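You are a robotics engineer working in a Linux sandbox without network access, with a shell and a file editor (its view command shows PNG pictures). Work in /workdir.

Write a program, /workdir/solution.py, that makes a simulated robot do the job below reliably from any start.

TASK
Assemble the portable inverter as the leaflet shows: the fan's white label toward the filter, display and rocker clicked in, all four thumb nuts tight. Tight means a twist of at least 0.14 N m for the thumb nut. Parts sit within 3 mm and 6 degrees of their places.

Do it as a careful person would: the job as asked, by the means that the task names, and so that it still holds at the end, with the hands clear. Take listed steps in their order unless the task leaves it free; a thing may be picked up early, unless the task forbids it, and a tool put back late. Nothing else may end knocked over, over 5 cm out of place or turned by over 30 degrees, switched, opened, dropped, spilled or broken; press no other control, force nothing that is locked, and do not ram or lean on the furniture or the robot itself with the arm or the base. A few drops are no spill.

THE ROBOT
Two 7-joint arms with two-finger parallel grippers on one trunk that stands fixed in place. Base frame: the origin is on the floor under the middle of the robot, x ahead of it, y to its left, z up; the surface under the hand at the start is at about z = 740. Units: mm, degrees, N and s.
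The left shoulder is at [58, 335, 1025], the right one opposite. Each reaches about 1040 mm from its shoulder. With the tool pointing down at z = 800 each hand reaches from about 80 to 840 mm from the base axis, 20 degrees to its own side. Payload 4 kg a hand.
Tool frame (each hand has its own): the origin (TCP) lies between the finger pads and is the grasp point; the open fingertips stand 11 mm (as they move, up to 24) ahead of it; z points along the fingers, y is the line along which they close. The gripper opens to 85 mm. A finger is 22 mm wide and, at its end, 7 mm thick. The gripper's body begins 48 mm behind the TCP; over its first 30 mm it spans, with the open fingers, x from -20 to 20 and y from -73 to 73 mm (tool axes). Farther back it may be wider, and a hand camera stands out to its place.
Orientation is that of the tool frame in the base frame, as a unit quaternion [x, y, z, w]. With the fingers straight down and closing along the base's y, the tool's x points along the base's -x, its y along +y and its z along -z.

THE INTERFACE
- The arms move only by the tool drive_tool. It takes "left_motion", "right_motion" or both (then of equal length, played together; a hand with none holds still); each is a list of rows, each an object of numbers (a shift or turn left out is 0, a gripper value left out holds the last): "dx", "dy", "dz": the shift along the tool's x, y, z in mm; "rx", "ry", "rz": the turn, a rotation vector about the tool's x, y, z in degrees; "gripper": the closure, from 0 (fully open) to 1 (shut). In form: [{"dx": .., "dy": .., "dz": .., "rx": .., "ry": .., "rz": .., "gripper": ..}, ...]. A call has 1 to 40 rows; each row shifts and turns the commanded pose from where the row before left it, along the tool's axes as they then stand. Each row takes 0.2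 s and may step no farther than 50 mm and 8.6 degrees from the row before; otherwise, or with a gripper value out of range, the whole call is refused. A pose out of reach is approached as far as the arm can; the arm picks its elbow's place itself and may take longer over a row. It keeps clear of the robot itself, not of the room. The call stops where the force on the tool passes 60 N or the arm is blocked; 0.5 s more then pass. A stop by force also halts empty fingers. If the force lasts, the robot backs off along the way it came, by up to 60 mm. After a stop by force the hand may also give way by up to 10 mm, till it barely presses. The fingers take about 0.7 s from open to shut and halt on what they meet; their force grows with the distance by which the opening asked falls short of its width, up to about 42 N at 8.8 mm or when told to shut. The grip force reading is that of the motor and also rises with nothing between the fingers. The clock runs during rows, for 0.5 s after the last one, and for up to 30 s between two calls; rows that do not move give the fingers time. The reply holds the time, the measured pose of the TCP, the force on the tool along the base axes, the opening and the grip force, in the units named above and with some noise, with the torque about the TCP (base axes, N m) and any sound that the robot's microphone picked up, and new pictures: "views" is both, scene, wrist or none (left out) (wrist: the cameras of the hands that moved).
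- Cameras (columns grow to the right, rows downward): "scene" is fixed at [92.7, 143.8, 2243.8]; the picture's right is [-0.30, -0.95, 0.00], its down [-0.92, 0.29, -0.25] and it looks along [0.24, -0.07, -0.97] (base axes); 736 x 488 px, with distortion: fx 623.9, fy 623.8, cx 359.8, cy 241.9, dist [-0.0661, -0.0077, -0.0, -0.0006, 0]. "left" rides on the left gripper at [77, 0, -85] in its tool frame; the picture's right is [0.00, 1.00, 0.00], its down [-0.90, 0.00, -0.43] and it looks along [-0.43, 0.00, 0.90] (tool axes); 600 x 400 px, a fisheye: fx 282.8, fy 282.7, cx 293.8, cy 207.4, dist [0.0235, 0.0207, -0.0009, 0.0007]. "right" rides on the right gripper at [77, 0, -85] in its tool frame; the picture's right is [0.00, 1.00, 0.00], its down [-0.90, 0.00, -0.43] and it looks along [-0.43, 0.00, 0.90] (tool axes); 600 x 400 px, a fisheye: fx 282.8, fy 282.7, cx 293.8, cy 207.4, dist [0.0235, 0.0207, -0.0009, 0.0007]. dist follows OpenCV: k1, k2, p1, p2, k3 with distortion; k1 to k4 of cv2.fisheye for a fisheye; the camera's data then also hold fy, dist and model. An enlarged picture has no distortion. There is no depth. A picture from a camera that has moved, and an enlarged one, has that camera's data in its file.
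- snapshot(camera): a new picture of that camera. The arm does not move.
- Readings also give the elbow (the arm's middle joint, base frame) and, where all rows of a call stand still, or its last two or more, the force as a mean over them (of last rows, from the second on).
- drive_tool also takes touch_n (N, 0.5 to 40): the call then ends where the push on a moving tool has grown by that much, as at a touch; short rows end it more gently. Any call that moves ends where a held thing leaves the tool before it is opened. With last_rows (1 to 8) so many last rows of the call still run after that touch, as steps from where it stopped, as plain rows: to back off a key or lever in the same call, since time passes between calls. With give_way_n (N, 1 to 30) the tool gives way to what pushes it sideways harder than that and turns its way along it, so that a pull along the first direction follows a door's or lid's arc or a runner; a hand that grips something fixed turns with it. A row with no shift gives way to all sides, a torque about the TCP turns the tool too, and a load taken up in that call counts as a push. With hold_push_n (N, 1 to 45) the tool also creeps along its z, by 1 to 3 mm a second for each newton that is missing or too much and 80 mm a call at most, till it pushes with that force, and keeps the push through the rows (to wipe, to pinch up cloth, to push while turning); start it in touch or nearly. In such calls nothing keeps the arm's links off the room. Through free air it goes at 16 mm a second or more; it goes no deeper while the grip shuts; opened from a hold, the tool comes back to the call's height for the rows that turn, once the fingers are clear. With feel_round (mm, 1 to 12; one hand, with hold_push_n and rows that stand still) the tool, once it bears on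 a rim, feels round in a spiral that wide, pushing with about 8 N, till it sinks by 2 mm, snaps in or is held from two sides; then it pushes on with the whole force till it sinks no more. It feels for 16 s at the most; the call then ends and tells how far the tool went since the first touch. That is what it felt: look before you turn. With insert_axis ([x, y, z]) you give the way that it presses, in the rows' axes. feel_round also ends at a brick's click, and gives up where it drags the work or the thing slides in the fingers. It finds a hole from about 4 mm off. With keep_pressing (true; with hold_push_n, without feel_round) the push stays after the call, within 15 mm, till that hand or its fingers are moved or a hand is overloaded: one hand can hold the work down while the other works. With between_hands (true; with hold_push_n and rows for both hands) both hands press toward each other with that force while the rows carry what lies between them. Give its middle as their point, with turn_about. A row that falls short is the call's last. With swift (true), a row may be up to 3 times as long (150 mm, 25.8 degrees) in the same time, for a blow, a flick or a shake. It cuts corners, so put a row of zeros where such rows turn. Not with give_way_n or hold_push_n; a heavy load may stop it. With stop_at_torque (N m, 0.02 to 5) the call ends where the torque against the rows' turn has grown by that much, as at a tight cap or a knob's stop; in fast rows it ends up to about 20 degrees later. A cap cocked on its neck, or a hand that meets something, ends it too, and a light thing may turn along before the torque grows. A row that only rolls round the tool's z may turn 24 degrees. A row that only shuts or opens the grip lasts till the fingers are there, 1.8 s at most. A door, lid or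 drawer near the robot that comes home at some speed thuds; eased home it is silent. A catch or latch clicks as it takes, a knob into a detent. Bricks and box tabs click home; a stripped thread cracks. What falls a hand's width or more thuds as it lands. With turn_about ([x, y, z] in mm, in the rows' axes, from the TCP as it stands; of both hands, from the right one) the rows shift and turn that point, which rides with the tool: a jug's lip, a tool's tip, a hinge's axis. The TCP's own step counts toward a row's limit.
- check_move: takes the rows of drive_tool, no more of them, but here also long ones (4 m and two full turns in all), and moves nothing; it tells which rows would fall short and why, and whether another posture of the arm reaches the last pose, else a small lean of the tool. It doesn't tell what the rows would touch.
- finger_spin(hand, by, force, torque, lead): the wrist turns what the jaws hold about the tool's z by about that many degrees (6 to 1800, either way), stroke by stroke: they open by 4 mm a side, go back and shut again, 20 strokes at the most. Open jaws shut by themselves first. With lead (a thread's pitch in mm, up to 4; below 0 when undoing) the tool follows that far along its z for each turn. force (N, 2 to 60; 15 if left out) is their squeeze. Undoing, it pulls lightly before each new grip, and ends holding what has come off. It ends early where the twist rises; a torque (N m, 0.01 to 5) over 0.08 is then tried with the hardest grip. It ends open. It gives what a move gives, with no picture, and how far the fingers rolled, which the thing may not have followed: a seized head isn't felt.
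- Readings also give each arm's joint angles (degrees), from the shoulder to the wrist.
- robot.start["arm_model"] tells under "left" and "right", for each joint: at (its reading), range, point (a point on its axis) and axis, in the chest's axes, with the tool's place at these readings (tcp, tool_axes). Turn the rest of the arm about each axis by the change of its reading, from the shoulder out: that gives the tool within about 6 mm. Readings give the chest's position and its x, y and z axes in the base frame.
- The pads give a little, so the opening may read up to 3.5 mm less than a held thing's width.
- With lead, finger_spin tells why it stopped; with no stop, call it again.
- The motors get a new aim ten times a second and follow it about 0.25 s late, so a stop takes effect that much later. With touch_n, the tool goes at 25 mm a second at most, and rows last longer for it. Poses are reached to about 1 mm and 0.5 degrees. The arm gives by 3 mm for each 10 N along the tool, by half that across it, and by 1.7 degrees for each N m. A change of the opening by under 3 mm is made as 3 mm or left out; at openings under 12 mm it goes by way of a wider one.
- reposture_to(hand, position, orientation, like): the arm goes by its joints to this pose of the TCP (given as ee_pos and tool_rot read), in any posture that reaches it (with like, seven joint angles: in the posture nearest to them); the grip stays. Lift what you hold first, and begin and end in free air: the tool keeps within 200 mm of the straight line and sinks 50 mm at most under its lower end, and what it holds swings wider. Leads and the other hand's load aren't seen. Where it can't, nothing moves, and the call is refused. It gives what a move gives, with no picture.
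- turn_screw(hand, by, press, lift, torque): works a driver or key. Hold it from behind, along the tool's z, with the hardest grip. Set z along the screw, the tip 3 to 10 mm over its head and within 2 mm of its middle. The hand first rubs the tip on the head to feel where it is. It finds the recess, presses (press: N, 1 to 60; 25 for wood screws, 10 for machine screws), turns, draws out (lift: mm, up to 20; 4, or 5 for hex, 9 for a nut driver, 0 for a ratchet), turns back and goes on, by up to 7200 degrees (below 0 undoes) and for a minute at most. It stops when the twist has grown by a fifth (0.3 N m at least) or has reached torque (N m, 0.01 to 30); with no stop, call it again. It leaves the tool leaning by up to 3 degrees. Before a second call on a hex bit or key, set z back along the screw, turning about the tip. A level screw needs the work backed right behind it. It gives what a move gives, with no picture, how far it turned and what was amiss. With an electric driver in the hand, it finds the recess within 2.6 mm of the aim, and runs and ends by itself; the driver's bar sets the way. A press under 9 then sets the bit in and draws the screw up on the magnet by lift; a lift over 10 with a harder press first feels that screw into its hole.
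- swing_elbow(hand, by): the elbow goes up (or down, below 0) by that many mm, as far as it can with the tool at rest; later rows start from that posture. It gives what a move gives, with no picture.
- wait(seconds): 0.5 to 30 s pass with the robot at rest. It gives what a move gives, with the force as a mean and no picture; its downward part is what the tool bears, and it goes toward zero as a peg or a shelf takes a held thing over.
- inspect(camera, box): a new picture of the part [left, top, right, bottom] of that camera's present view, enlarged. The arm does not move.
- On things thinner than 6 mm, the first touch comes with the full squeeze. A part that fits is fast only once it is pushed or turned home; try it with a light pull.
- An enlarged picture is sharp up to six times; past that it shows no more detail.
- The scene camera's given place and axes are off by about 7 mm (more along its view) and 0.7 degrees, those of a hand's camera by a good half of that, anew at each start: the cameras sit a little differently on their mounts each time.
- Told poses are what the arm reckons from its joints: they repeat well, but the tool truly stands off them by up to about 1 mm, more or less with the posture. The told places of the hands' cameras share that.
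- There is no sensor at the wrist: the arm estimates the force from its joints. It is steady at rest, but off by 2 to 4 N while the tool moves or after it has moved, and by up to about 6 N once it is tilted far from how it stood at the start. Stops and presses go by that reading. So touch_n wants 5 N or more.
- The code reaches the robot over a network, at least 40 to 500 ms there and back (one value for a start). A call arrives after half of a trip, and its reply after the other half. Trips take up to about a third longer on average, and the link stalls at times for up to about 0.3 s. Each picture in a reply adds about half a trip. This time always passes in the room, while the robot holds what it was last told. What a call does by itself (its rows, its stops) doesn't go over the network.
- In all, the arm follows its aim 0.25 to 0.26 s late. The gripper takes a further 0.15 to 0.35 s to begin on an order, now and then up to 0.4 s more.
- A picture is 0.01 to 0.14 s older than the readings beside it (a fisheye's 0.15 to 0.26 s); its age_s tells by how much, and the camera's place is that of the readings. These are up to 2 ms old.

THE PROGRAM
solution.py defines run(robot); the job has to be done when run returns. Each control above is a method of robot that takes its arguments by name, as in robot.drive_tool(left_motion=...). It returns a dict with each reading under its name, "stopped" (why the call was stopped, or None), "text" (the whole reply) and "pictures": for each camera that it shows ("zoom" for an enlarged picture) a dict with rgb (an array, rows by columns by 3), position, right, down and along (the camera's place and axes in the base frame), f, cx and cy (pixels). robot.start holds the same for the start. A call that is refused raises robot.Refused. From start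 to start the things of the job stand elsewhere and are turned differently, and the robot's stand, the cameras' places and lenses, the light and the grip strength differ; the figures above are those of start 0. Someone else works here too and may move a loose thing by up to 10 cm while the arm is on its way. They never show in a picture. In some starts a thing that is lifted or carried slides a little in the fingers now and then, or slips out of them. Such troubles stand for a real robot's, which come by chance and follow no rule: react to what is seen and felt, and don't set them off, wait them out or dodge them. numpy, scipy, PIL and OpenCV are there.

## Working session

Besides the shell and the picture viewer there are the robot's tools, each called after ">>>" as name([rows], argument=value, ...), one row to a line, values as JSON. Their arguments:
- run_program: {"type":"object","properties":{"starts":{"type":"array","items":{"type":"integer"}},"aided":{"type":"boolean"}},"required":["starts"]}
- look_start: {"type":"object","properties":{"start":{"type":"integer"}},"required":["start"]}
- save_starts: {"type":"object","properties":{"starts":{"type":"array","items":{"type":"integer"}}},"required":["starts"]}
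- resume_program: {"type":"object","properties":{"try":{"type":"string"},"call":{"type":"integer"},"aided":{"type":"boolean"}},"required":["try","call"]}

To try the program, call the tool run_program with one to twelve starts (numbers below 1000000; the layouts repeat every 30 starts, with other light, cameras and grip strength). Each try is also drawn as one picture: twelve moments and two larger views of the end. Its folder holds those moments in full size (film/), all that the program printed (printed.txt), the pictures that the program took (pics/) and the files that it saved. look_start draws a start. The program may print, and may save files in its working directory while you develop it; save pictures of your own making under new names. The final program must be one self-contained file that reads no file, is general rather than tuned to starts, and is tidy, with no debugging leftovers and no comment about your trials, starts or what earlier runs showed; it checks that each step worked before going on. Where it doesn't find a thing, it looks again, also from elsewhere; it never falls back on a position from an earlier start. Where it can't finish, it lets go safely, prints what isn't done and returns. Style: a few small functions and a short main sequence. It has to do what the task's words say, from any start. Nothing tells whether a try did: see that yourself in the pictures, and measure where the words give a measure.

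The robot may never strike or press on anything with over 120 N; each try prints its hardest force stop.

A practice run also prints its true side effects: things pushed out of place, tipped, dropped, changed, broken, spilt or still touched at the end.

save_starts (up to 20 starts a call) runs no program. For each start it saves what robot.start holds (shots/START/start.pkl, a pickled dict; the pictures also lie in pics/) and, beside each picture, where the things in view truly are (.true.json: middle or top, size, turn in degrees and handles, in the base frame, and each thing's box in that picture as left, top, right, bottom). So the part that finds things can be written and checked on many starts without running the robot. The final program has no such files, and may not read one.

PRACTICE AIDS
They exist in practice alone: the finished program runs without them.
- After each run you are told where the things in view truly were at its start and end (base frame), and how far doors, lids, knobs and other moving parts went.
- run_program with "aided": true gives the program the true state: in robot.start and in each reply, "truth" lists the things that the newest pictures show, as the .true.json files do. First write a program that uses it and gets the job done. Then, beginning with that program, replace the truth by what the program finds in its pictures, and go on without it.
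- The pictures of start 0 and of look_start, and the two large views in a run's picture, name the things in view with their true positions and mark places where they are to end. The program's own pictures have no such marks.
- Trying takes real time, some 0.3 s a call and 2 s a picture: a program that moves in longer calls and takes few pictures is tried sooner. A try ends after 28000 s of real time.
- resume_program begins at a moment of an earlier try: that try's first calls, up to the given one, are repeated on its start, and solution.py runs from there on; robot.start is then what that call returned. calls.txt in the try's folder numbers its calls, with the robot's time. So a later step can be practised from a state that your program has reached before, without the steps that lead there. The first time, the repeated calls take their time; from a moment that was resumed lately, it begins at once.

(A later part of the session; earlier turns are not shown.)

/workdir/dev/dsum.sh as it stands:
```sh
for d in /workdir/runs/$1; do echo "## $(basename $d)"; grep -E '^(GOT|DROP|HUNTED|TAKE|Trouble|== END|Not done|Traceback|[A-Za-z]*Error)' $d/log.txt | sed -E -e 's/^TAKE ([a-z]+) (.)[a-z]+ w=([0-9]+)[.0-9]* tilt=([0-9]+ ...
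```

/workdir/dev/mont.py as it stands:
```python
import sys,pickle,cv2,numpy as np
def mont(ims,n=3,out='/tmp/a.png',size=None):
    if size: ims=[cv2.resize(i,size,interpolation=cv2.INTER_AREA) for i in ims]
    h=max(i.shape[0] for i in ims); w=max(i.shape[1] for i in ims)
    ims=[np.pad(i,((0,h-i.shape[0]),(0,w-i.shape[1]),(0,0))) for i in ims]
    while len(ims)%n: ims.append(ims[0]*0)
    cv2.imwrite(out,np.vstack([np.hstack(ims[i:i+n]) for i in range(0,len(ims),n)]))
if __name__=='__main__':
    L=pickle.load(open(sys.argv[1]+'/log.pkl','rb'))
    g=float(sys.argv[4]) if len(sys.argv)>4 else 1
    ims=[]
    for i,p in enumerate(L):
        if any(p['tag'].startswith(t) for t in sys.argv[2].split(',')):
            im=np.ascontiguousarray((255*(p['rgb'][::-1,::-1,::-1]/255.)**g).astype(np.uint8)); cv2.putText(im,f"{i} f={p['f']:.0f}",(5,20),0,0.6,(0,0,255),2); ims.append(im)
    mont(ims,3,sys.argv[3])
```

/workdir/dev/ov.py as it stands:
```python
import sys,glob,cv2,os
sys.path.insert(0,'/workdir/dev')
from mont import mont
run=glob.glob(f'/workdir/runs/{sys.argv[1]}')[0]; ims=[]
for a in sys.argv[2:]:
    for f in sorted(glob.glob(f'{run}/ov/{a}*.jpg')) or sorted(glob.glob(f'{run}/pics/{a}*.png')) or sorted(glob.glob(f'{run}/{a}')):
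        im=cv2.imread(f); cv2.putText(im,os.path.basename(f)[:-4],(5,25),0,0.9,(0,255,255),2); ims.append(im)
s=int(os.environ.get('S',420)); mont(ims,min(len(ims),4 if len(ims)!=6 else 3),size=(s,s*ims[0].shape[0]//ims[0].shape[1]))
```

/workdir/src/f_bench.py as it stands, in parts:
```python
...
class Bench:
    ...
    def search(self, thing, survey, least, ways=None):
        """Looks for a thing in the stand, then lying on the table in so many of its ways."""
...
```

View /workdir/runs/035_start275/film.png

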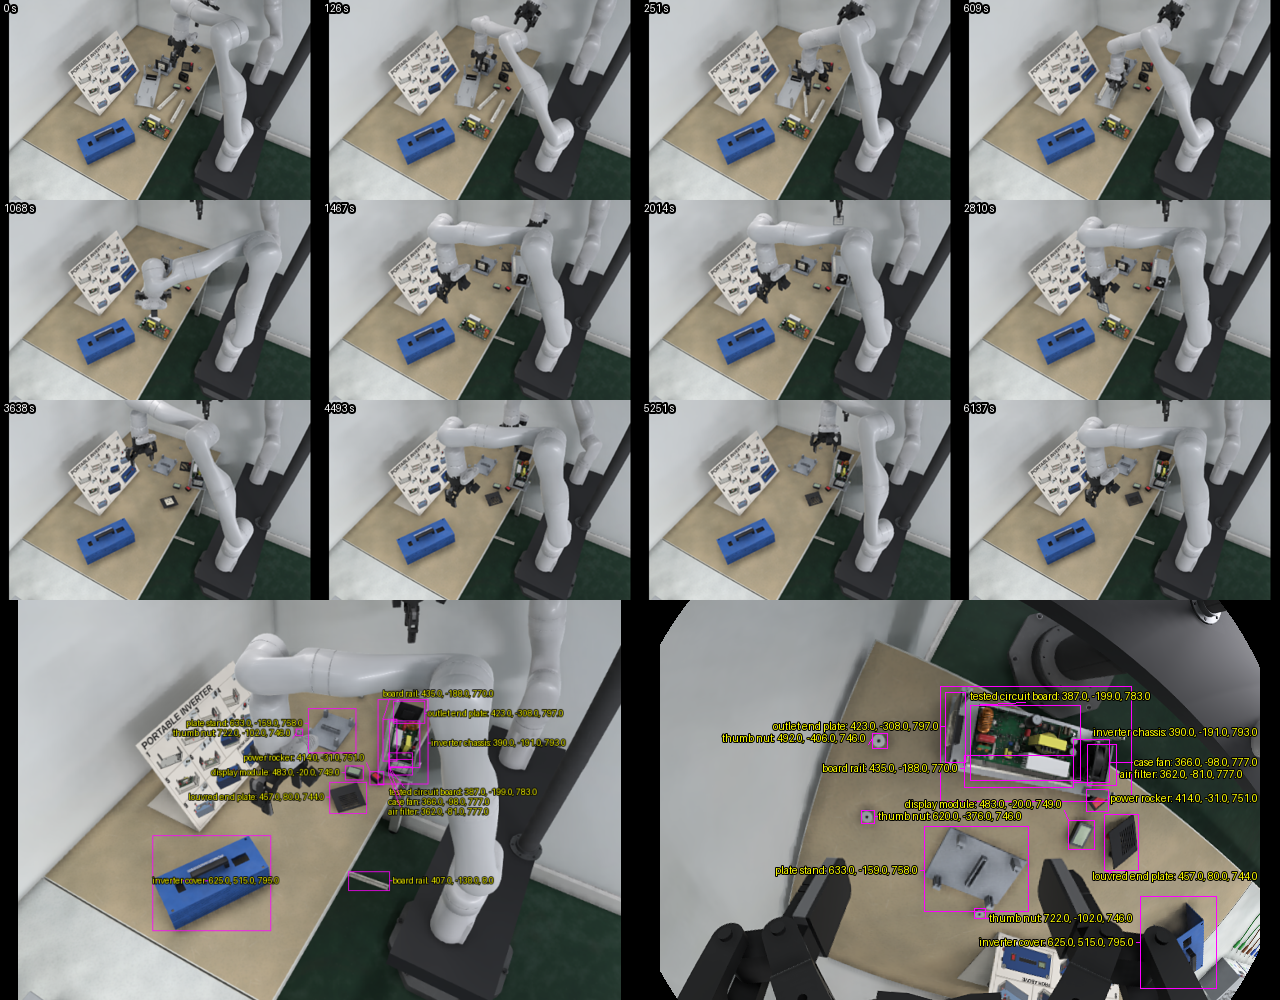

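```bash
cd /workdir && S=450 python dev/ov.py 035_start275 634 636 640; grep -n 'drag_out\|had to be drawn' runs/035_start275/log.txt | head -3; sed -n 105,123p runs/035_start275/log.txt | grep -v check | cut -c1-260
```

```text
122:Trouble: the rail had to be drawn out
123:WHERE persist > drag_out
449:Trouble: the fan had to be drawn out
HUNT rail 101
CLOSE left [481.4  134.62 748.88] 101
  #102 t=218.0 repost l   p=[465.3, 182.2, 935.0] F=[1.2, 0.5, -0.9] op=85.2/0.0 [  21   23    1   99    0   58 -128]  
  #105 t=224.0 repost l   p=[521.4, 165.7, 935.7] F=[0.8, 0.3, 0.8] op=85.2/0.0 [ 19  30  -1  87   1  63 -59]  
  #108 t=232.1 repost l   p=[504.8, 417.4, 1098.6] F=[-0.6, 0.5, -1.1] op=85.2/0.1 [  -8   23    4   68    1   94 -158]  
HUNTED rail (array([481., 135., 749.]), array([0., 0., 1.]))
SURVEY 108 wall -480.0 [('chassis', [608, 83, 786]), ('cover', [624, 515, 794]), ('board', [457, 310, 764]), ('stand', [634, -159, 758]), ('filter', [633, -159, 777]), ('outlet', [633, -108, 785]), ('louvre', [500, -225, 750]), ('rail', [481, 135, 749]), ('rai
  #109 t=236.2 repost r   p=[433.8, -213.2, 1077.7] F=[0.6, -0.2, 0.9] op=85.2/0.0 [  -3    0   -1  108  -28   61 -107]  
  #110 t=251.2 repost l   p=[481.1, 134.6, 891.2] F=[0.5, 1.6, 0.5] op=85.2/0.1 [ 23  30  -2  96   2  54 124]  
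  FIT refit rail v[112] s=0.81 c=0.98 n=[225] d=[0.31 0.33 0.   0.   0.   0.11]
  #113 t=254.9 drive_ l 1  p=[481.1, 134.7, 891.2] F=[0.3, 1.6, 0.5] op=0.0/29.4   
  #114 t=256.8 drive_ l 6  p=[481.7, 135.1, 799.1] F=[1.2, -0.4, -0.7] op=0.0/29.7   
  #115 t=259.9 drive_ l 17 {'touch_n': 6} p=[481.5, 135.1, 782.3] F=[1.8, 0.9, -0.2] op=0.0/29.0  STOP stopped in row 12 (left hand): the force on the tool changed by as much as was asked; the commanded pose now lies on the row's line, as far along as the tool
  #116 t=264.0 drive_ l 17 {'touch_n': 20} p=[490.5, 85.0, 780.7] F=[0.3, 0.5, -1.9] op=0.0/29.4   
  #117 t=265.4 drive_ l 3  p=[490.6, 84.2, 808.7] F=[0.4, 1.0, -2.1] op=0.0/29.1   
Trouble: the rail had to be drawn out
WHERE persist > drag_out
```

View /tmp/a.png

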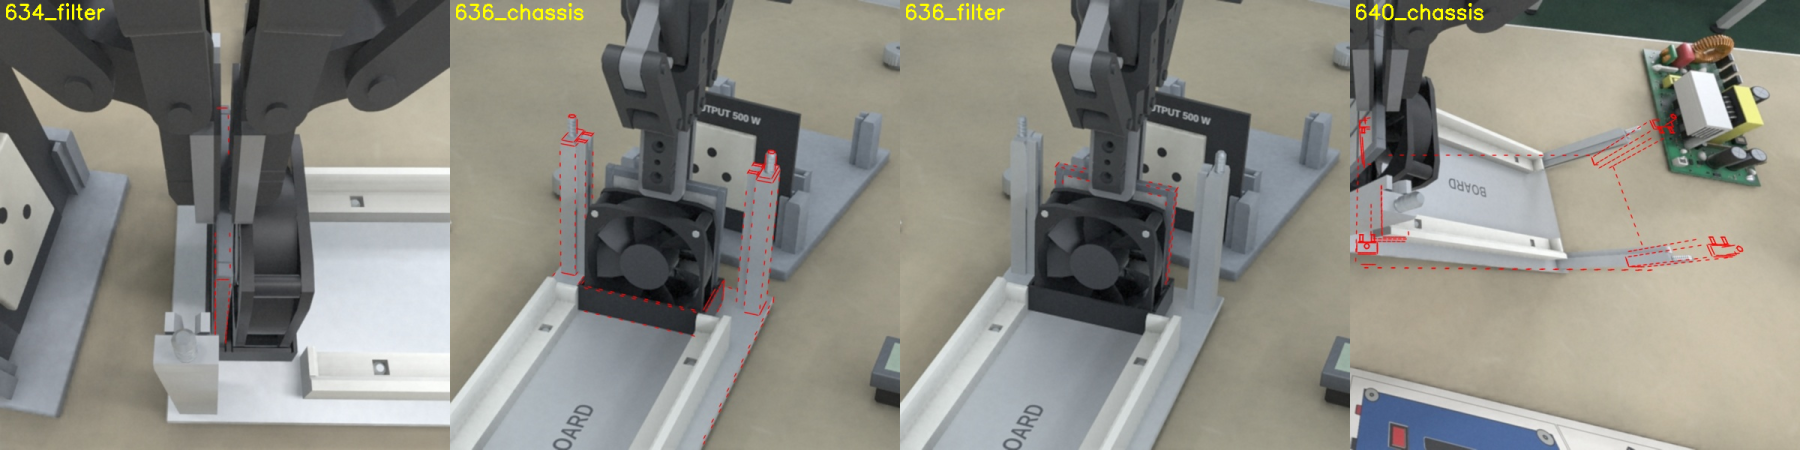

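```bash
cd /workdir && sh dev/dsum.sh '035_start271' | cut -c1-900; sh dev/dsum.sh '035_start283' | cut -c1-1300;  sh dev/dsum.sh '035_start292' | cut -c1-900
```

```text
## 035_start271
rail[r16 t0] GOT rail 0.4 0.2 
 DROP rail 70 GOT dragtest H rail [838,-129,748.],[0,1,0.] !the rail is not where it should be H rail [847,-114,748.],[0,-1,0.] !the rail is not where it should be H rail [847,-114,748.],[0,-1,0.] !the rail is not where it should be H rail [839,-101,755.],[-0.02,-0.88,0.47] rail[l17 t31] !something is in the way of the rail H rail [847,-116,749.],[-0.  ,-0.89,0.46] !the rail is not where it should be H rail [844,-106,748.],[-0.  ,0.93,-0.37] rail[r17 t14 l-8] !the rail is not where it should be !GAVE UP rail[r17 t20 l-8] !the rail is not where it should be H rail [843,-101,753.],[-0.01,-0.88,0.48] !the rail is not where it should be H rail [851,-114,748.],[0,-1,0.] !the rail is not where it should be H rail [849,-115,748.],[0.01,0.81,0.59] !the rail is not where it should be H rail [841,-103,748.],[0,1,0.] !the rail is not where it should be !the rail is not where it should be H rail [84
## 035_start283
rail[l16 t0] GOT rail 0.7 0.7 
 DROP rail 47 GOT dragtest H rail [458,70,748.],[0,1,0.] !the rail had to be drawn out H rail [458,70,747.],[-0.  ,-0.1 ,-0.99] rail[r16 t6] !something is in the way of the rail H rail [458,70,748.],[-0.01,-0.1 ,-1.  ] rail[r16 t6] !the rail is not where it should be rail[r16 t0] !it found no way there; nothing moved rail[r16 t0] !it found no way there; nothing moved rail[r16 t0] !it found no way there; nothing moved !GAVE UP rail[r16 t0] !the rail is not where it should be rail[r16 t0] !the fingers did not close on the rail rail[r16 t0] !the rail slipped from the fingers H rail [447,1,748.],[0,1,0.] rail[r17 t0] GOT rail 0.3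 0.8 
 DROP rail 110 GOT dragtest H rail [465,72,748.],[0,-1,0.] !no hand gets at the rail rail[r17 t0] GOT rail 0.7 0.3 fan[l20 t0] GOT fan 0.8 0.7 
 DROP fan 89 GOT dragtest H fan [427,-122,760.],[0.93,0.01,0.37] !the fan had to be drawn out H fan [427,-123,759.],[0.93,-0.01,0.36] fan[r60 t39] fan[l20 t0] GOT fan 0.2 0.5 
 DROP fan 113 GOT dragtest H fan None H fan None H fan None H fan None !the fan is not in sight H fan None H fan [682,418,788.],[-0.73,0.59,-0.34] !no hand gets at the fan H fan [682,419,789.],[-0.77,0.54,-0.34] !no hand gets at the fan H fan [681,419,790.],[-0.78,0.53,-0.34] !no hand gets at the fan H fan [681,419,789.],[-0.78,0.51,-0.35] !no hand gets at the fan !GAVE UP == END call=1197 t=2902.1 real=2671 cpu=627 
## 035_start292
rail[l16 t0] GOT rail 0.6 0.3 
 DROP rail 95 H rail [538,99,758.],[-0.11,0.02,0.99] rail[l16 t7] GOT rail 0.3 0.6 rail[l16 t0] GOT rail 0.7 0.3 
 DROP rail 90 H rail [521,135,751.],[-0.02,-0.93,-0.36] rail[r17 t18 l-8] rail[l17 t12] GOT rail 1.4 2.1 fan[r20 t15] GOT fan 0.9 0.4 
 DROP fan 137 H fan None H fan None !the fan is not in sight H fan None H board [518,401,764.],[0,0,1.] H fan None !the fan is not in sight H fan None H fan None !the fan is not in sight H fan None H fan None !the fan is not in sight H fan None H board [518,401,764.],[0,0,1.] H fan None !the fan is not in sight H fan None H fan None !the fan is not in sight H fan None H fan None H fan None H fan None !the fan is not in sight H fan None H fan None H fan None H fan None !the fan is not in sight H fan None H board [518,401,764.],[0,0,1.] H fan None H fan None H fan None !the fan is not in sight H fan None H fan None H fan None H fan None !the fan is not in sight !GAVE UP filter[r3 t15] GOT filter 4.4 4.8 
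 DROP filter 136 GOT dragtest H filter [537,-114,742.],[-1,0,0.] H fan None H fan None !the filter had to be drawn out H filter [536,-111,742.],[-1,0,0.] H fan None H fan None filter[r60 t0] board[l51 t0] outlet[l2 t15] GOT outlet 1.0 0.0 
 DROP outlet 133 GOT dragtest H outlet [506,13,748.],[-1.  ,-0.01,-0.01] H fan None H fan None !the outlet had to be drawn out H outlet [507,13,748.],[-1.  ,-0.01,-0.01] H fan None H fan None outlet[r75 t15] louvre[r14 t1] louvre[r58 t30] GOT louvre 0.8 0.3 
 DROP louvre 153 GOT dragtest H louvre [661,-65,764.],[-0.83,-0.02,-0.56] H fan None H fan None !the louvre had to be drawn out H louvre None H fan None H louvre None H fan None !the louvre is not in sight H louvre None H fan None H louvre None H fan None H louvre None H fan None H louvre None H fan None !the louvre is not in sight H louvre [657,-51,765.],[-0.86,-0.18,-0.49] H fan None H fan None louvre[r2 t56] !the louvre is not where it should be H louvre None H fan None H louvre [665,-41,773.],[0.84,0.11,-0.52] H fan None louvre[l58 t6] louvre[r58 t30] cover[l15 t0] display[r45 t0] display[l31 t0] GOT display 0.5 0.5 
 DROP display 107 H chassis [659,173,796.],[-0.  ,0.01,1.  ] H fan None H display [570,6,750.],[0,0,1.] H chassis [660,174,797.],[0,0,1.] H fan None display[l31 t4 l4] GOT display 1.2 1.5 
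 DROP display 50 GOT dragtest H chassis [659,175,797.],[0,0,1.] H fan None H display [577,-9,750.],[0,0,1.] H chassis [660,174,797.],[0,0,1.] H fan None !the display had to be drawn out H chassis [660,174,797.],[0,0,1.] H fan None H display [575,-10,750.],[0,0,1.] H chassis [660,175,797.],[0,0,1.] H fan None display[l31 t0] GOT display 0.3 0.5 
 DROP display 85 H chassis [660,174,797.],[0,0,1.] H fan None H display [573,-16,750.],[0,0,1.] H chassis [660,175,797.],[0,0,1.] H fan None display[l31 t0] rocker[r24 t15] rocker[l31 t0] GOT rocker 1.0 0.5 !toss the left arm falls short H fan None H fan None nut[r22 t0] nut[l22 t0] GOT nut 1.3 0.5 !toss the left arm falls short H fan None H fan None GOT nut 1.6 0.5 nut[r22 t0] nut[l22 t0] GOT nut 0.2 0.3 
 DROP nut 97 GOT dragtest H fan None H nut [502,-18,746.],[0,0,1.] H fan None !the nut lies another way than it seemed H fan None H fan None nut[l22 t45] nut[r22 t45] !the nut is not where it should be H fan None H nut [516,15,750.],[-0,1,0.] H fan None nut[r22 t45] !the nut is not where it should be H fan None H nut [516,15,750.],[-0,1,0.] H fan None nut[r22 t45] !the nut is not where it should be H fan None H nut [516,15,750.],[-0,1,0.] H fan None nut[r22 t45] !the nut is not where it should be H fan None H nut [516,16,750.],[-0,1,0.] H fan None nut[r22 t45] !the nut is not where it should be !GAVE UP == END call=3769 t=10010.0 real=9300 cpu=3289 
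```

```bash
cd /workdir && awk '/^HUNT rail/,/^HUNTED/' runs/035_start271/log.txt | head -150 | grep -v '^  #' | awk '/HUNTED/{print;exit} /check/{ if ($NF>0.33) print; next} {print}' | cut -c1-120 | head -50; ls runs/035_start271/ov | grep hunt | head -8
```

```text
HUNT rail 85
   check rail [ 839. -120.  748.] 0.56
CLOSE right [ 838.84 -120.29  748.1 ] 85
   check rail [ 846. -130.  748.] 0.38
   check rail [ 848. -120.  748.] 0.35
   check rail [ 838. -115.  748.] 0.41
   check rail [ 838. -120.  749.] 0.40
   check rail [ 842. -116.  749.] 0.37
   check rail [ 838. -115.  748.] 0.41
CLOSE left [446.  39. 758.] 92
   check rail [415.  15. 751.] 0.41
   check rail [412.  10. 749.] 0.49
   check rail [414.  13. 753.] 0.46
   check rail [418.  18. 755.] 0.40
   check rail [413.   9. 746.] 0.43
   check rail [415.  15. 750.] 0.48
   check rail [425.  22. 753.] 0.37
   check rail [421.  17. 754.] 0.35
   check rail [421.  17. 753.] 0.39
   check rail [414.  15. 752.] 0.38
   check rail [415.  17. 750.] 0.37
   check rail [418.  23. 767.] 0.49
   check rail [415.  14. 753.] 0.37
   check rail [421.  15. 765.] 0.42
   check rail [416.  16. 756.] 0.45
   check rail [414.  12. 753.] 0.41
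   check rail [412.  11. 752.] 0.49
   check rail [411.  12. 752.] 0.64
   check rail [412.  11. 751.] 0.51
   check rail [411.  12. 752.] 0.64
   check rail [411.  12. 752.] 0.64
   check rail [411.  12. 752.] 0.64
CLOSE left [812. 168. 800.] 99
   check rail [ 957. -314.  748.] 0.38
   check rail [ 941. -274.  748.] 0.34
   check rail [ 957. -315.  748.] 0.35
   check rail [ 941. -273.  749.] 0.34
   check rail [ 838. -129.  748.] 0.47
088_hunt.jpg
091_hunt.jpg
095_hunt.jpg
098_hunt.jpg
102_hunt.jpg
105_hunt.jpg
136_hunt.jpg
139_hunt.jpg
```

```bash
cd /workdir && S=400 python dev/ov.py 035_start271 088 091 095 098
```

```text
(no output)
```

View /tmp/a.png

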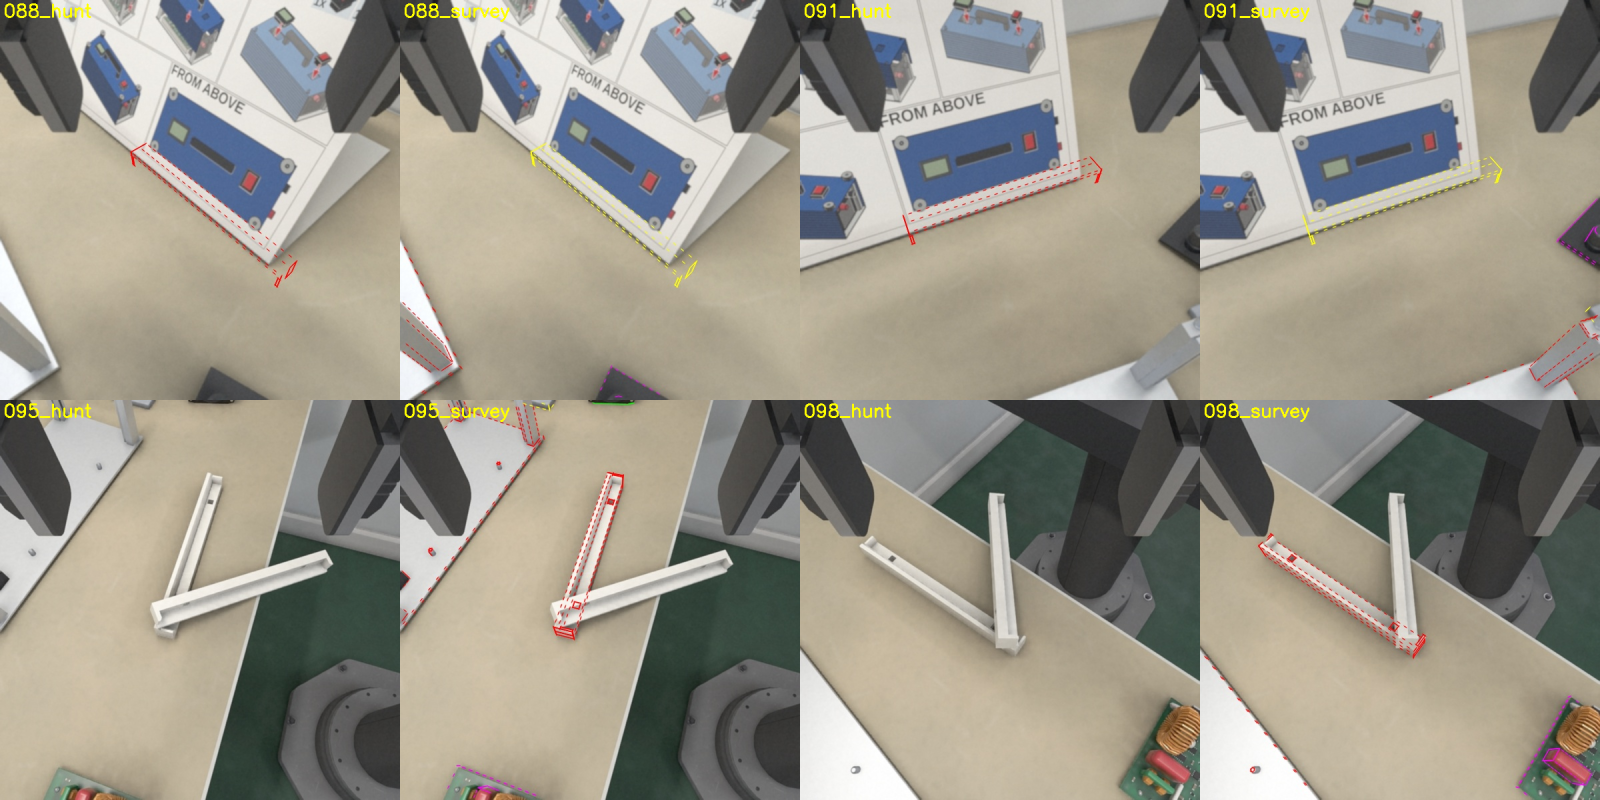

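```bash
cd /workdir && awk '/^TAKE rail right w=16/{c++} c>=1&&c<=3' runs/035_start283/log.txt | grep -v '^   ' | awk '/^TAKE/{p=1} p{print} /^WHERE/{p=0}' | sed -e 's/; the commanded.*//' -e 's/  */ /g' | cut -c1-210 | head -60; echo; awk '/^TAKE nut right w=22.* tilt=45/{c++} c==1' runs/035_start292/log.txt | grep -v '^   ' | head -12 | cut -c1-200
```

```text
TAKE rail right w=16.2 tilt=6 cost=2.2 lean=0 grip=[ 25. 0. -14.25 0. 0. 0. ]
 #134 t=339.0 repost l p=[456.8, 447.3, 1077.8] F=[0.5, 1.4, 0.2] op=85.3/0.1 [-39 14 -2 92 -28 79 -78] 
 #135 t=341.9 repost r p=[452.4, 44.9, 896.3] F=[-0.7, 0.4, 2.2] op=85.3/0.0 [ 47 36 1 85 4 55 -136] 
 FIT refit rail v[137] s=0.64 c=1.00 n=[80] d=[-0.11 -1.93 5.8 -0.81 -3.19 -0.04]
 #138 t=344.9 drive_ r 1 p=[453.1, 44.7, 896.2] F=[0.5, -0.2, 1.6] op=25.2/0.0 
 #139 t=346.7 drive_ r 6 p=[456.2, 42.1, 791.2] F=[-0.3, -0.9, 1.6] op=25.2/0.0 
 FIT refit rail v[141] s=0.57 c=0.97 n=[61] d=[ 1.82 2.67 0.09 0.3 -0.03 0.3 ]
 #142 t=348.9 drive_ r 1 p=[453.3, 40.0, 787.3] F=[-0.5, -0.3, 1.8] op=25.2/0.1 
 #143 t=351.2 drive_ r 7 {'touch_n': 8.0} p=[455.5, 41.5, 765.9] F=[-1.0, -0.7, 3.7] op=25.2/0.4 STOP stopped in row 7 (right hand): the force on the tool changed by as much as was asked
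Trouble: something is in the way of the rail
WHERE persist > last > recover > fetch > hand_over > pick_up > take_hold > reach_for
TAKE rail right w=16.2 tilt=6 cost=3.9 lean=0 grip=[ 50. 0. -14.25 0. 0. 0. ]
 #176 t=438.9 repost l p=[456.4, 446.8, 1077.8] F=[1.3, 0.1, -0.9] op=85.3/0.1 [-39 14 -2 92 -28 79 -77] 
 #177 t=441.8 repost r p=[454.2, 19.3, 895.1] F=[-0.4, -1.2, 0.3] op=85.3/0.2 [ 44 34 0 88 4 53 -135] 
 FIT refit rail v[179] s=0.68 c=1.00 n=[118] d=[ 1.19 -1.94 -2.56 0.39 2.86 -0.01]
 #180 t=445.0 drive_ r 1 p=[454.5, 19.1, 895.4] F=[-0.3, -1.3, 0.3] op=25.6/0.0 
 #181 t=446.8 drive_ r 6 p=[455.0, 20.5, 803.5] F=[-2.1, 0.3, 2.4] op=25.6/0.0 
 FIT refit rail v[183] s=0.52 c=0.97 n=[89] d=[ 1.65 1.62 0.54 -0.05 -0.73 0.64]
 #184 t=449.0 drive_ r 1 p=[453.6, 18.1, 799.5] F=[-0.3, 0.7, 1.4] op=25.6/0.0 
 #185 t=451.0 drive_ r 7 {'touch_n': 8.0} p=[456.1, 17.1, 774.0] F=[-0.9, 0.4, 2.9] op=25.6/0.2 
 #186 t=452.2 drive_ r 1 p=[455.9, 17.0, 774.1] F=[-1.5, 0.1, 3.0] op=18.0/41.5 
 #187 t=454.0 drive_ r 5 p=[456.4, 17.5, 808.7] F=[0.0, -1.6, -0.9] op=18.0/42.1 
 #188 t=455.6 drive_ r 5 p=[455.8, 17.5, 916.6] F=[-0.9, -0.5, 0.4] op=18.0/42.1 
 #189 t=463.2 repost r p=[336.4, 54.6, 922.4] F=[-1.5, -1.5, -0.8] op=18.0/41.4 [ 27 37 0 97 -48 69 -15] 
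 #190 t=470.0 repost r p=[514.1, 46.0, 1046.6] F=[0.5, 0.4, -0.3] op=18.0/41.3 [ 8 41 -2 110 -100 78 105] 
 FIT refit rail v[192] s=0.67 c=0.93 n=[74] d=[ 3.13 -0.56 6.75 0.04 11.51 0.74]
 #193 t=480.9 repost l p=[517.0, 219.8, 1022.9] F=[3.6, 1.8, -1.1] op=85.3/0.0 [-20 54 -1 81 -62 109 95] 
 #194 t=482.1 drive_ l 3 p=[508.0, 180.7, 1019.7] F=[2.8, 1.9, -0.6] op=85.3/0.0 
 FIT refit rail v[196] s=0.46 c=0.93 n=[173] d=[ 9.45 1.39 -6.63 -0. 0. 0. ]
 FIT refit rail v[196] s=0.46 c=0.87 n=[222] d=[ -2.88 -5.35 -4.72 3.7 -11.01 -4.91]
 #197 t=485.2 drive_ l 1 p=[507.5, 181.1, 1020.5] F=[3.3, 1.7, -0.3] op=25.6/0.1 
 #198 t=486.7 drive_ l 4 p=[498.8, 111.7, 1021.2] F=[3.5, 2.9, -0.9] op=25.6/0.0 
 FIT refit rail v[200] s=0.37 c=0.95 n=[133] d=[ 0.44 0.16 -0.01 -0. 0. 0. ]
 FIT refit rail v[200] s=0.43 c=0.95 n=[133] d=[ 0.43 -0.31 0.29 -2.63 0.15 0.29]
Trouble: the rail is not where it should be
WHERE persist > last > recover > fetch > hand_over > reach_for > look_at > refit
TAKE rail right w=16.2 tilt=0 cost=1.6 lean=0 grip=[ 25. 0. -14.25 0. 0. 0. ]
 #237 t=578.3 drive_ r 4 p=[446.0, 61.8, 905.3] F=[-1.0, -0.2, 0.6] op=26.6/0.0 
 #238 t=579.8 repost r p=[445.8, 30.5, 903.7] F=[-1.0, 0.9, -0.2] op=26.6/0.0 [42 37 -2 82 1 62 46] 
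 FIT refit rail v[240] s=0.58 c=1.00 n=[79] d=[-4.45 -0.53 0. 0. 0. -0.47]
 #241 t=583.0 drive_ r 6 p=[445.2, 26.4, 799.6] F=[-1.5, 0.5, 2.2] op=26.6/0.0 
 FIT refit rail v[243] s=0.52 c=1.00 n=[59] d=[-0.57 0.11 0. 0. -0. 0.01]
 #244 t=585.3 drive_ r 1 p=[445.6, 25.5, 796.9] F=[-1.3, -0.3, 2.6] op=26.6/0.1 
 #245 t=587.3 drive_ r 7 {'touch_n': 8.0} p=[445.4, 25.7, 771.7] F=[-0.4, -1.2, 2.4] op=26.6/0.1 
 #246 t=588.7 drive_ r 1 p=[445.3, 25.6, 771.8] F=[-0.7, -1.6, 2.4] op=18.0/42.8 
 #247 t=590.3 drive_ r 5 p=[445.4, 26.4, 807.2] F=[-1.0, -1.0, 0.0] op=18.0/43.5 
 #248 t=592.0 drive_ r 5 p=[445.7, 26.1, 912.0] F=[-1.6, -0.5, 0.6] op=18.0/42.7 
 #249 t=598.0 repost r p=[495.9, 46.0, 1029.0] F=[0.2, 1.8, 0.1] op=18.0/42.6 [ 8 42 -2 113 -101 79 110] 
 FIT refit rail v[251] s=0.72 c=0.97 n=[42] d=[ -2.39 0.36 -8.95 0.12 -10.32 -1.16]
 #252 t=605.2 repost l p=[441.5, 286.5, 1016.3] F=[2.7, 1.3, -0.6] op=85.3/0.0 [-32 35 -1 101 -49 92 22] 
 #253 t=608.6 repost l p=[441.5, 234.5, 1016.6] F=[3.0, 1.5, -1.8] op=85.3/0.0 [-30 45 -2 106 -60 98 71] 
Trouble: it found no way there; nothing moved
WHERE persist > last > recover > fetch > hand_over > travel > swing_to > swing_to > swing_to > call > call > call > _answer

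TAKE nut right w=22 tilt=45 cost=9.2 lean=0 grip=[   0.     20.78   17.88  100.84 -100.84   41.77]
  #3456 t=9224.7 drive_ l 5  p=[515.4, 55.2, 904.9] F=[-0.8, -1.8, -3.6] op=30.4/0.1   
  #3457 t=9235.7 repost l   p=[486.1, 471.6, 1090.0] F=[-1.6, -2.8, -2.9] op=30.4/0.1 [-36  18   3  83 -29  84 -78]  
  #3458 t=9237.7 drive_ l 1  p=[486.1, 471.5, 1090.0] F=[-1.7, -2.8, -2.8] op=85.2/0.1   
  #3459 t=9242.0 repost r   p=[514.6, -16.1, 905.6] F=[-0.1, -3.3, 2.8] op=85.2/0.1 [ 11  37  -1 101 -62  51 -57]  
  FIT refit nut v[3461] s=0.90 c=0.52 n=[96] d=[ 1.31  0.   -0.95  0.    0.14  0.  ]
  FIT refit nut v[3461] s=0.39 c=0.42 n=[100] d=[ 1.34  0.   -2.5   0.   -0.78 -0.  ]
  #3462 t=9245.4 drive_ r 1  p=[515.0, -16.0, 905.6] F=[-0.6, -2.8, 2.7] op=30.8/0.0   
  #3463 t=9247.4 drive_ r 7  p=[516.7, -15.5, 790.9] F=[-0.6, -2.2, 1.8] op=30.8/0.1   
  FIT refit nut v[3465] s=0.40 c=0.73 n=[93] d=[ 0.45  0.   -2.48 -0.   -1.69 -0.  ]
  FIT refit nut v[3465] s=0.28 c=0.88 n=[98] d=[-0.22  0.    0.28 -0.   -1.96 -0.  ]
Trouble: the nut is not where it should be
```

```bash
cd /workdir && S=400 python dev/ov.py 035_start292 3461 3465 && cp /tmp/a.png /tmp/b.png; S=400 python dev/ov.py 035_start283 137 141 192 196 200; cat src/b_models.py | sed -n 1,400p | grep -n -A22 'def nut_shape\|def rail_shape'
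```

```text
56:def rail_shape():
57-    shape = Shape(1.5, "pale")
58-    shape.box(span(88.2), span(8.1), (0, 7.78))
59-    shape.solid(span(88.2), (2.56, 8.1), (0, 13))
60-    shape.solid(span(88.2), (4.49, 8.1), (0, 17.75))
61-    shape.frame(span(88.2), (4.49, 8.1), 17.75)
62-    shape.frame(span(84.6), 2.56, 7.78)
63-    for a in SIDES:
64-        shape.frame(span(2.83, a * 60.17), span(2.83, -2.53), 7.78)
65-        shape.solid((a * 84.6, a * 88.2), span(8.1), (0, 13))
66-        shape.solid((a * 86.41, a * 88.2), span(8.1), (0, 17.75))
67-        shape.frame((a * 86.41, a * 88.2), (-8.1, 2.56), 17.75)
68-        shape.frame(a * 88.2, span(8.1), (7.78, 17.75))
69-    shape.pinches = [Pinch((x, 0, 6), 1, 16.2, 4, abs(x) / 8) for x in (0, 25, -25, 50, -50)]
70-    shape.pinches += [Pinch((x, 3, 8.9), 2, 17.75, 4, abs(x) / 8) for x in (0, 50, -50)]
71-    shape.rests += [turn(x=-90), turn(x=90), turn(x=180)]
72-    return shape
73-
74-
75-def fan_shape():
76-    shape = Shape(2.5, "dark")
77-    corner = [(30, 20.1), (28.1, 27.6), (27.6, 28.1), (20.1, 30)]
78-    for x in (10, 6.46, -6.46, -10):
--
192:def nut_shape():
193-    shape = Shape(0.4, "pale")
194-    for x, y in ((10.3, 4), (7.8, 7.8), (4, 10.3)):
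195-        shape.solid(span(x), span(y), (3, 12.9))
196-    shape.solid(span(5), span(5), (0, 3))
197-    shape.solid(span(1.3), span(1.3), (0, 13), "shade")
198-    for z, radius in ((13, 10.25), (13, 2.82), (0, 6.05), (0, 3.48)):
199-        shape.ring((0, 0, z), radius)
200-    shape.line((0, 0, 4), (0, 0, 11), 11.06)
201-    shape.line((0, 0, 4), (0, 0, 11), -11.06)
202-    shape.pinches = [Pinch((0, 0, 7), 1, 22, 4)]
203-    shape.symmetries = [turn(z=yaw) for yaw in range(0, 360, 30)]
204-    shape.rests += [turn(x=90), turn(x=180)]
205-    shape.twins, shape.round = [shift(z=13) @ turn(x=180)], True
206-    return shape
207-
208-
209-def stand_shape():
210-    shape = Shape(4)
211-    shape.box(span(80.1), span(55.9), (0, 7), "grey")
212-    for a, b in itertools.product(SIDES, SIDES):
213-        shape.box(span(7, a * 55.1), (b * 46, b * 53.1), (7, 37))
214-        for c in SIDES:
```

View /tmp/b.png

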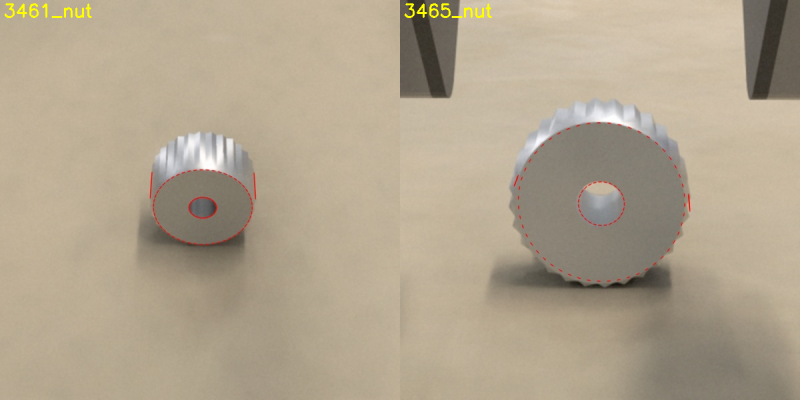

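View /tmp/a.png

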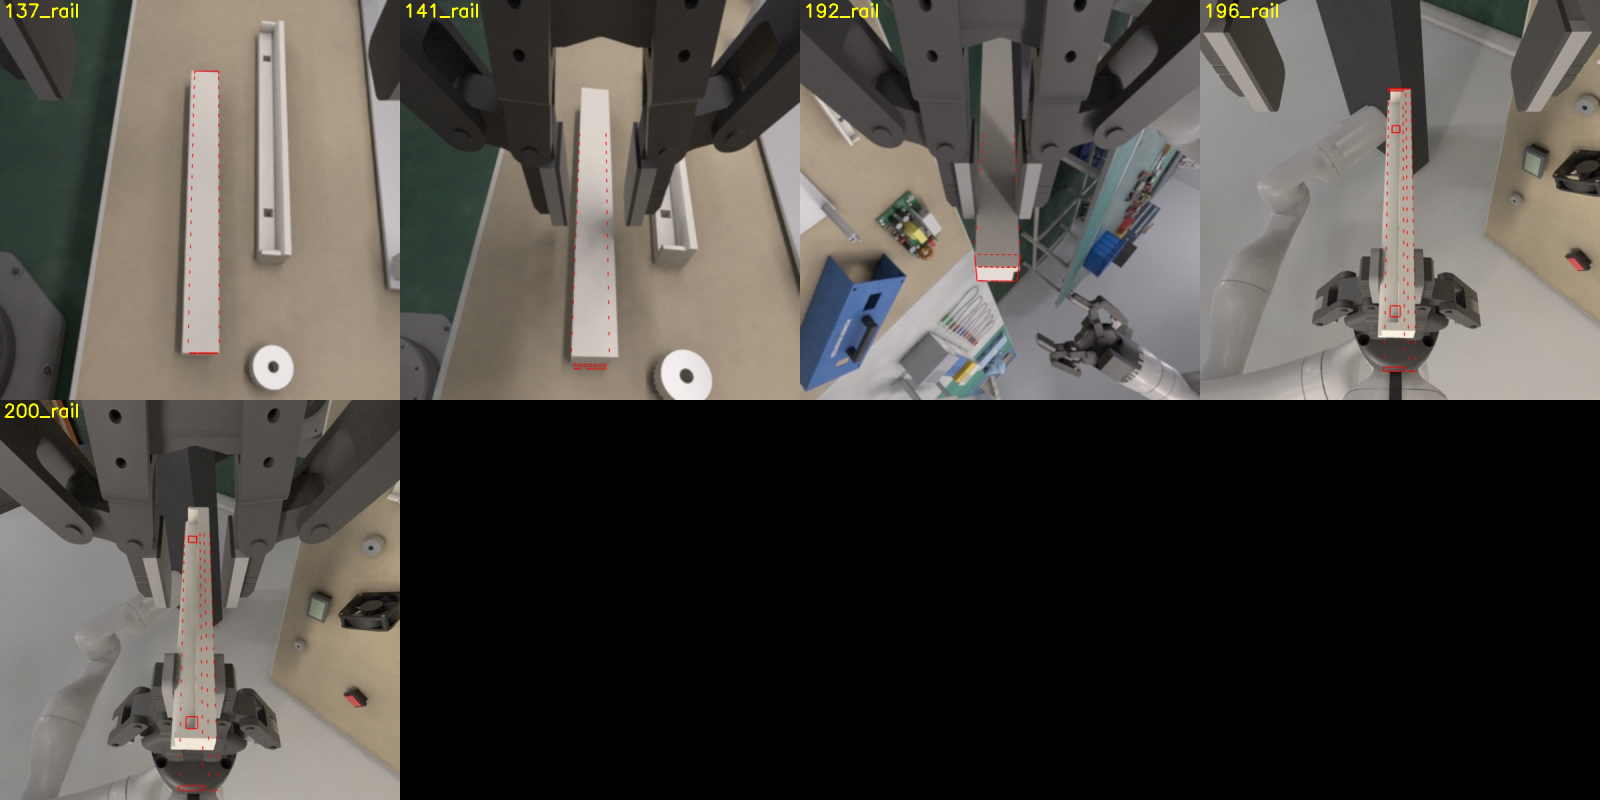

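```bash
cd /workdir && awk '/TAKE cover/{p=1} p' runs/035_start292/log.txt | grep -E 'check chassis|HUNT chassis|HUNTED chassis|DRAW' | head -40 | cut -c1-100; python - <<'E'
import glob,re,collections
d=collections.defaultdict(list)
for f in glob.glob('/workdir/runs/0[23]*/log.txt'):
    w=None
    for l in open(f):
        m=re.match(r'TAKE (\w+) \w+ w=([\d.]+).*lean=(-?\d+)',l)
        if m: w=(m[1],float(m[2]),abs(int(m[3]))>8)
        m=re.search(r'op=([\d.]+)/([\d.]+)',l)
        if m and w and float(m[2])>20 and float(m[1])>0.5: d[w].append(float(m[1])-w[1]); w=None
import numpy as np
for k,v in sorted(d.items()): print(k,len(v),np.round(np.percentile(v,[0,10,50,90,100]),1))
E
```

```text
   check chassis [659. 174. 797.] 0.44
HUNT chassis 2503
   check chassis [659. 174. 797.] 0.44
   check chassis [659. 174. 797.] 0.46
   check chassis [658. 168. 797.] 0.28
   check chassis [659. 174. 797.] 0.44
   check chassis [659. 174. 797.] 0.44
   check chassis [659. 174. 797.] 0.42
   check chassis [660. 192. 797.] 0.19
   check chassis [659. 174. 797.] 0.42
   check chassis [626. 177. 797.] 0.04
   check chassis [690. 188. 797.] 0.05
   check chassis [659. 174. 797.] 0.42
   check chassis [659. 174. 797.] 0.45
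   check chassis [655. 219. 797.] 0.03
   check chassis [653. 168. 798.] 0.17
   check chassis [660. 172. 799.] 0.12
   check chassis [658. 173. 798.] 0.32
   check chassis [650. 181. 792.] 0.19
   check chassis [667. 169. 800.] 0.15
   check chassis [650. 173. 801.] 0.12
   check chassis [659. 168. 798.] 0.18
   check chassis [663. 217. 806.] 0.10
   check chassis [658. 182. 812.] 0.21
   check chassis [661. 171. 794.] 0.10
   check chassis [671. 211. 797.] 0.13
   check chassis [657. 167. 800.] 0.18
   check chassis [657. 223. 811.] 0.08
   check chassis [661. 244. 796.] 0.13
   check chassis [677. 228. 803.] 0.05
   check chassis [652. 135. 809.] 0.08
   check chassis [673. 239. 811.] 0.05
   check chassis [659. 136. 827.] 0.12
   check chassis [632. 225. 811.] 0.05
   check chassis [659. 232. 802.] 0.06
   check chassis [657. 174. 793.] 0.23
   check chassis [650. 181. 791.] 0.19
   check chassis [658. 186. 811.] 0.24
   check chassis [658. 172. 798.] 0.32
   check chassis [658. 172. 798.] 0.32
('board', 51.1, False) 35 [-0.4 -0.4 -0.3  0.2  8.9]
('cover', 15.6, False) 22 [0.2 0.4 0.4 0.5 0.5]
('display', 31.8, False) 39 [0.1 0.1 0.2 0.3 0.6]
('display', 45.7, False) 33 [0.3 0.3 0.3 0.3 0.7]
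('fan', 20.0, False) 36 [-0.6 -0.5 -0.4 -0.3 -0.2]
('fan', 60.0, False) 7 [-0.2 -0.1  0.   0.2  0.4]
('filter', 3.8, False) 32 [0.1 0.1 0.2 0.3 0.4]
('filter', 60.0, False) 7 [-0.5 -0.2  0.   0.   0. ]
('louvre', 2.5, True) 9 [ 3.6  4.1  7.6 10.2 11.8]
('louvre', 14.1, False) 5 [0.  0.1 0.3 0.4 0.4]
('louvre', 58.3, False) 25 [0.  0.  0.2 0.2 0.2]
('louvre', 75.8, False) 2 [-0.2 -0.2 -0.2 -0.2 -0.2]
('nut', 22.0, False) 118 [-0.9 -0.8 -0.4  0.1  0.1]
('outlet', 2.5, False) 34 [-0.2 -0.2 -0.1  0.  57.5]
('outlet', 75.8, False) 4 [-0.2 -0.2 -0.1 -0.1 -0.1]
('rail', 16.2, False) 60 [-0.4 -0.2 -0.2  1.8  1.8]
('rail', 17.75, False) 6 [0.2 0.2 0.2 0.2 0.2]
('rocker', 24.5, False) 17 [0.2 0.3 0.4 0.7 0.7]
('rocker', 31.8, False) 29 [0.1 0.1 0.2 0.8 2.1]
```

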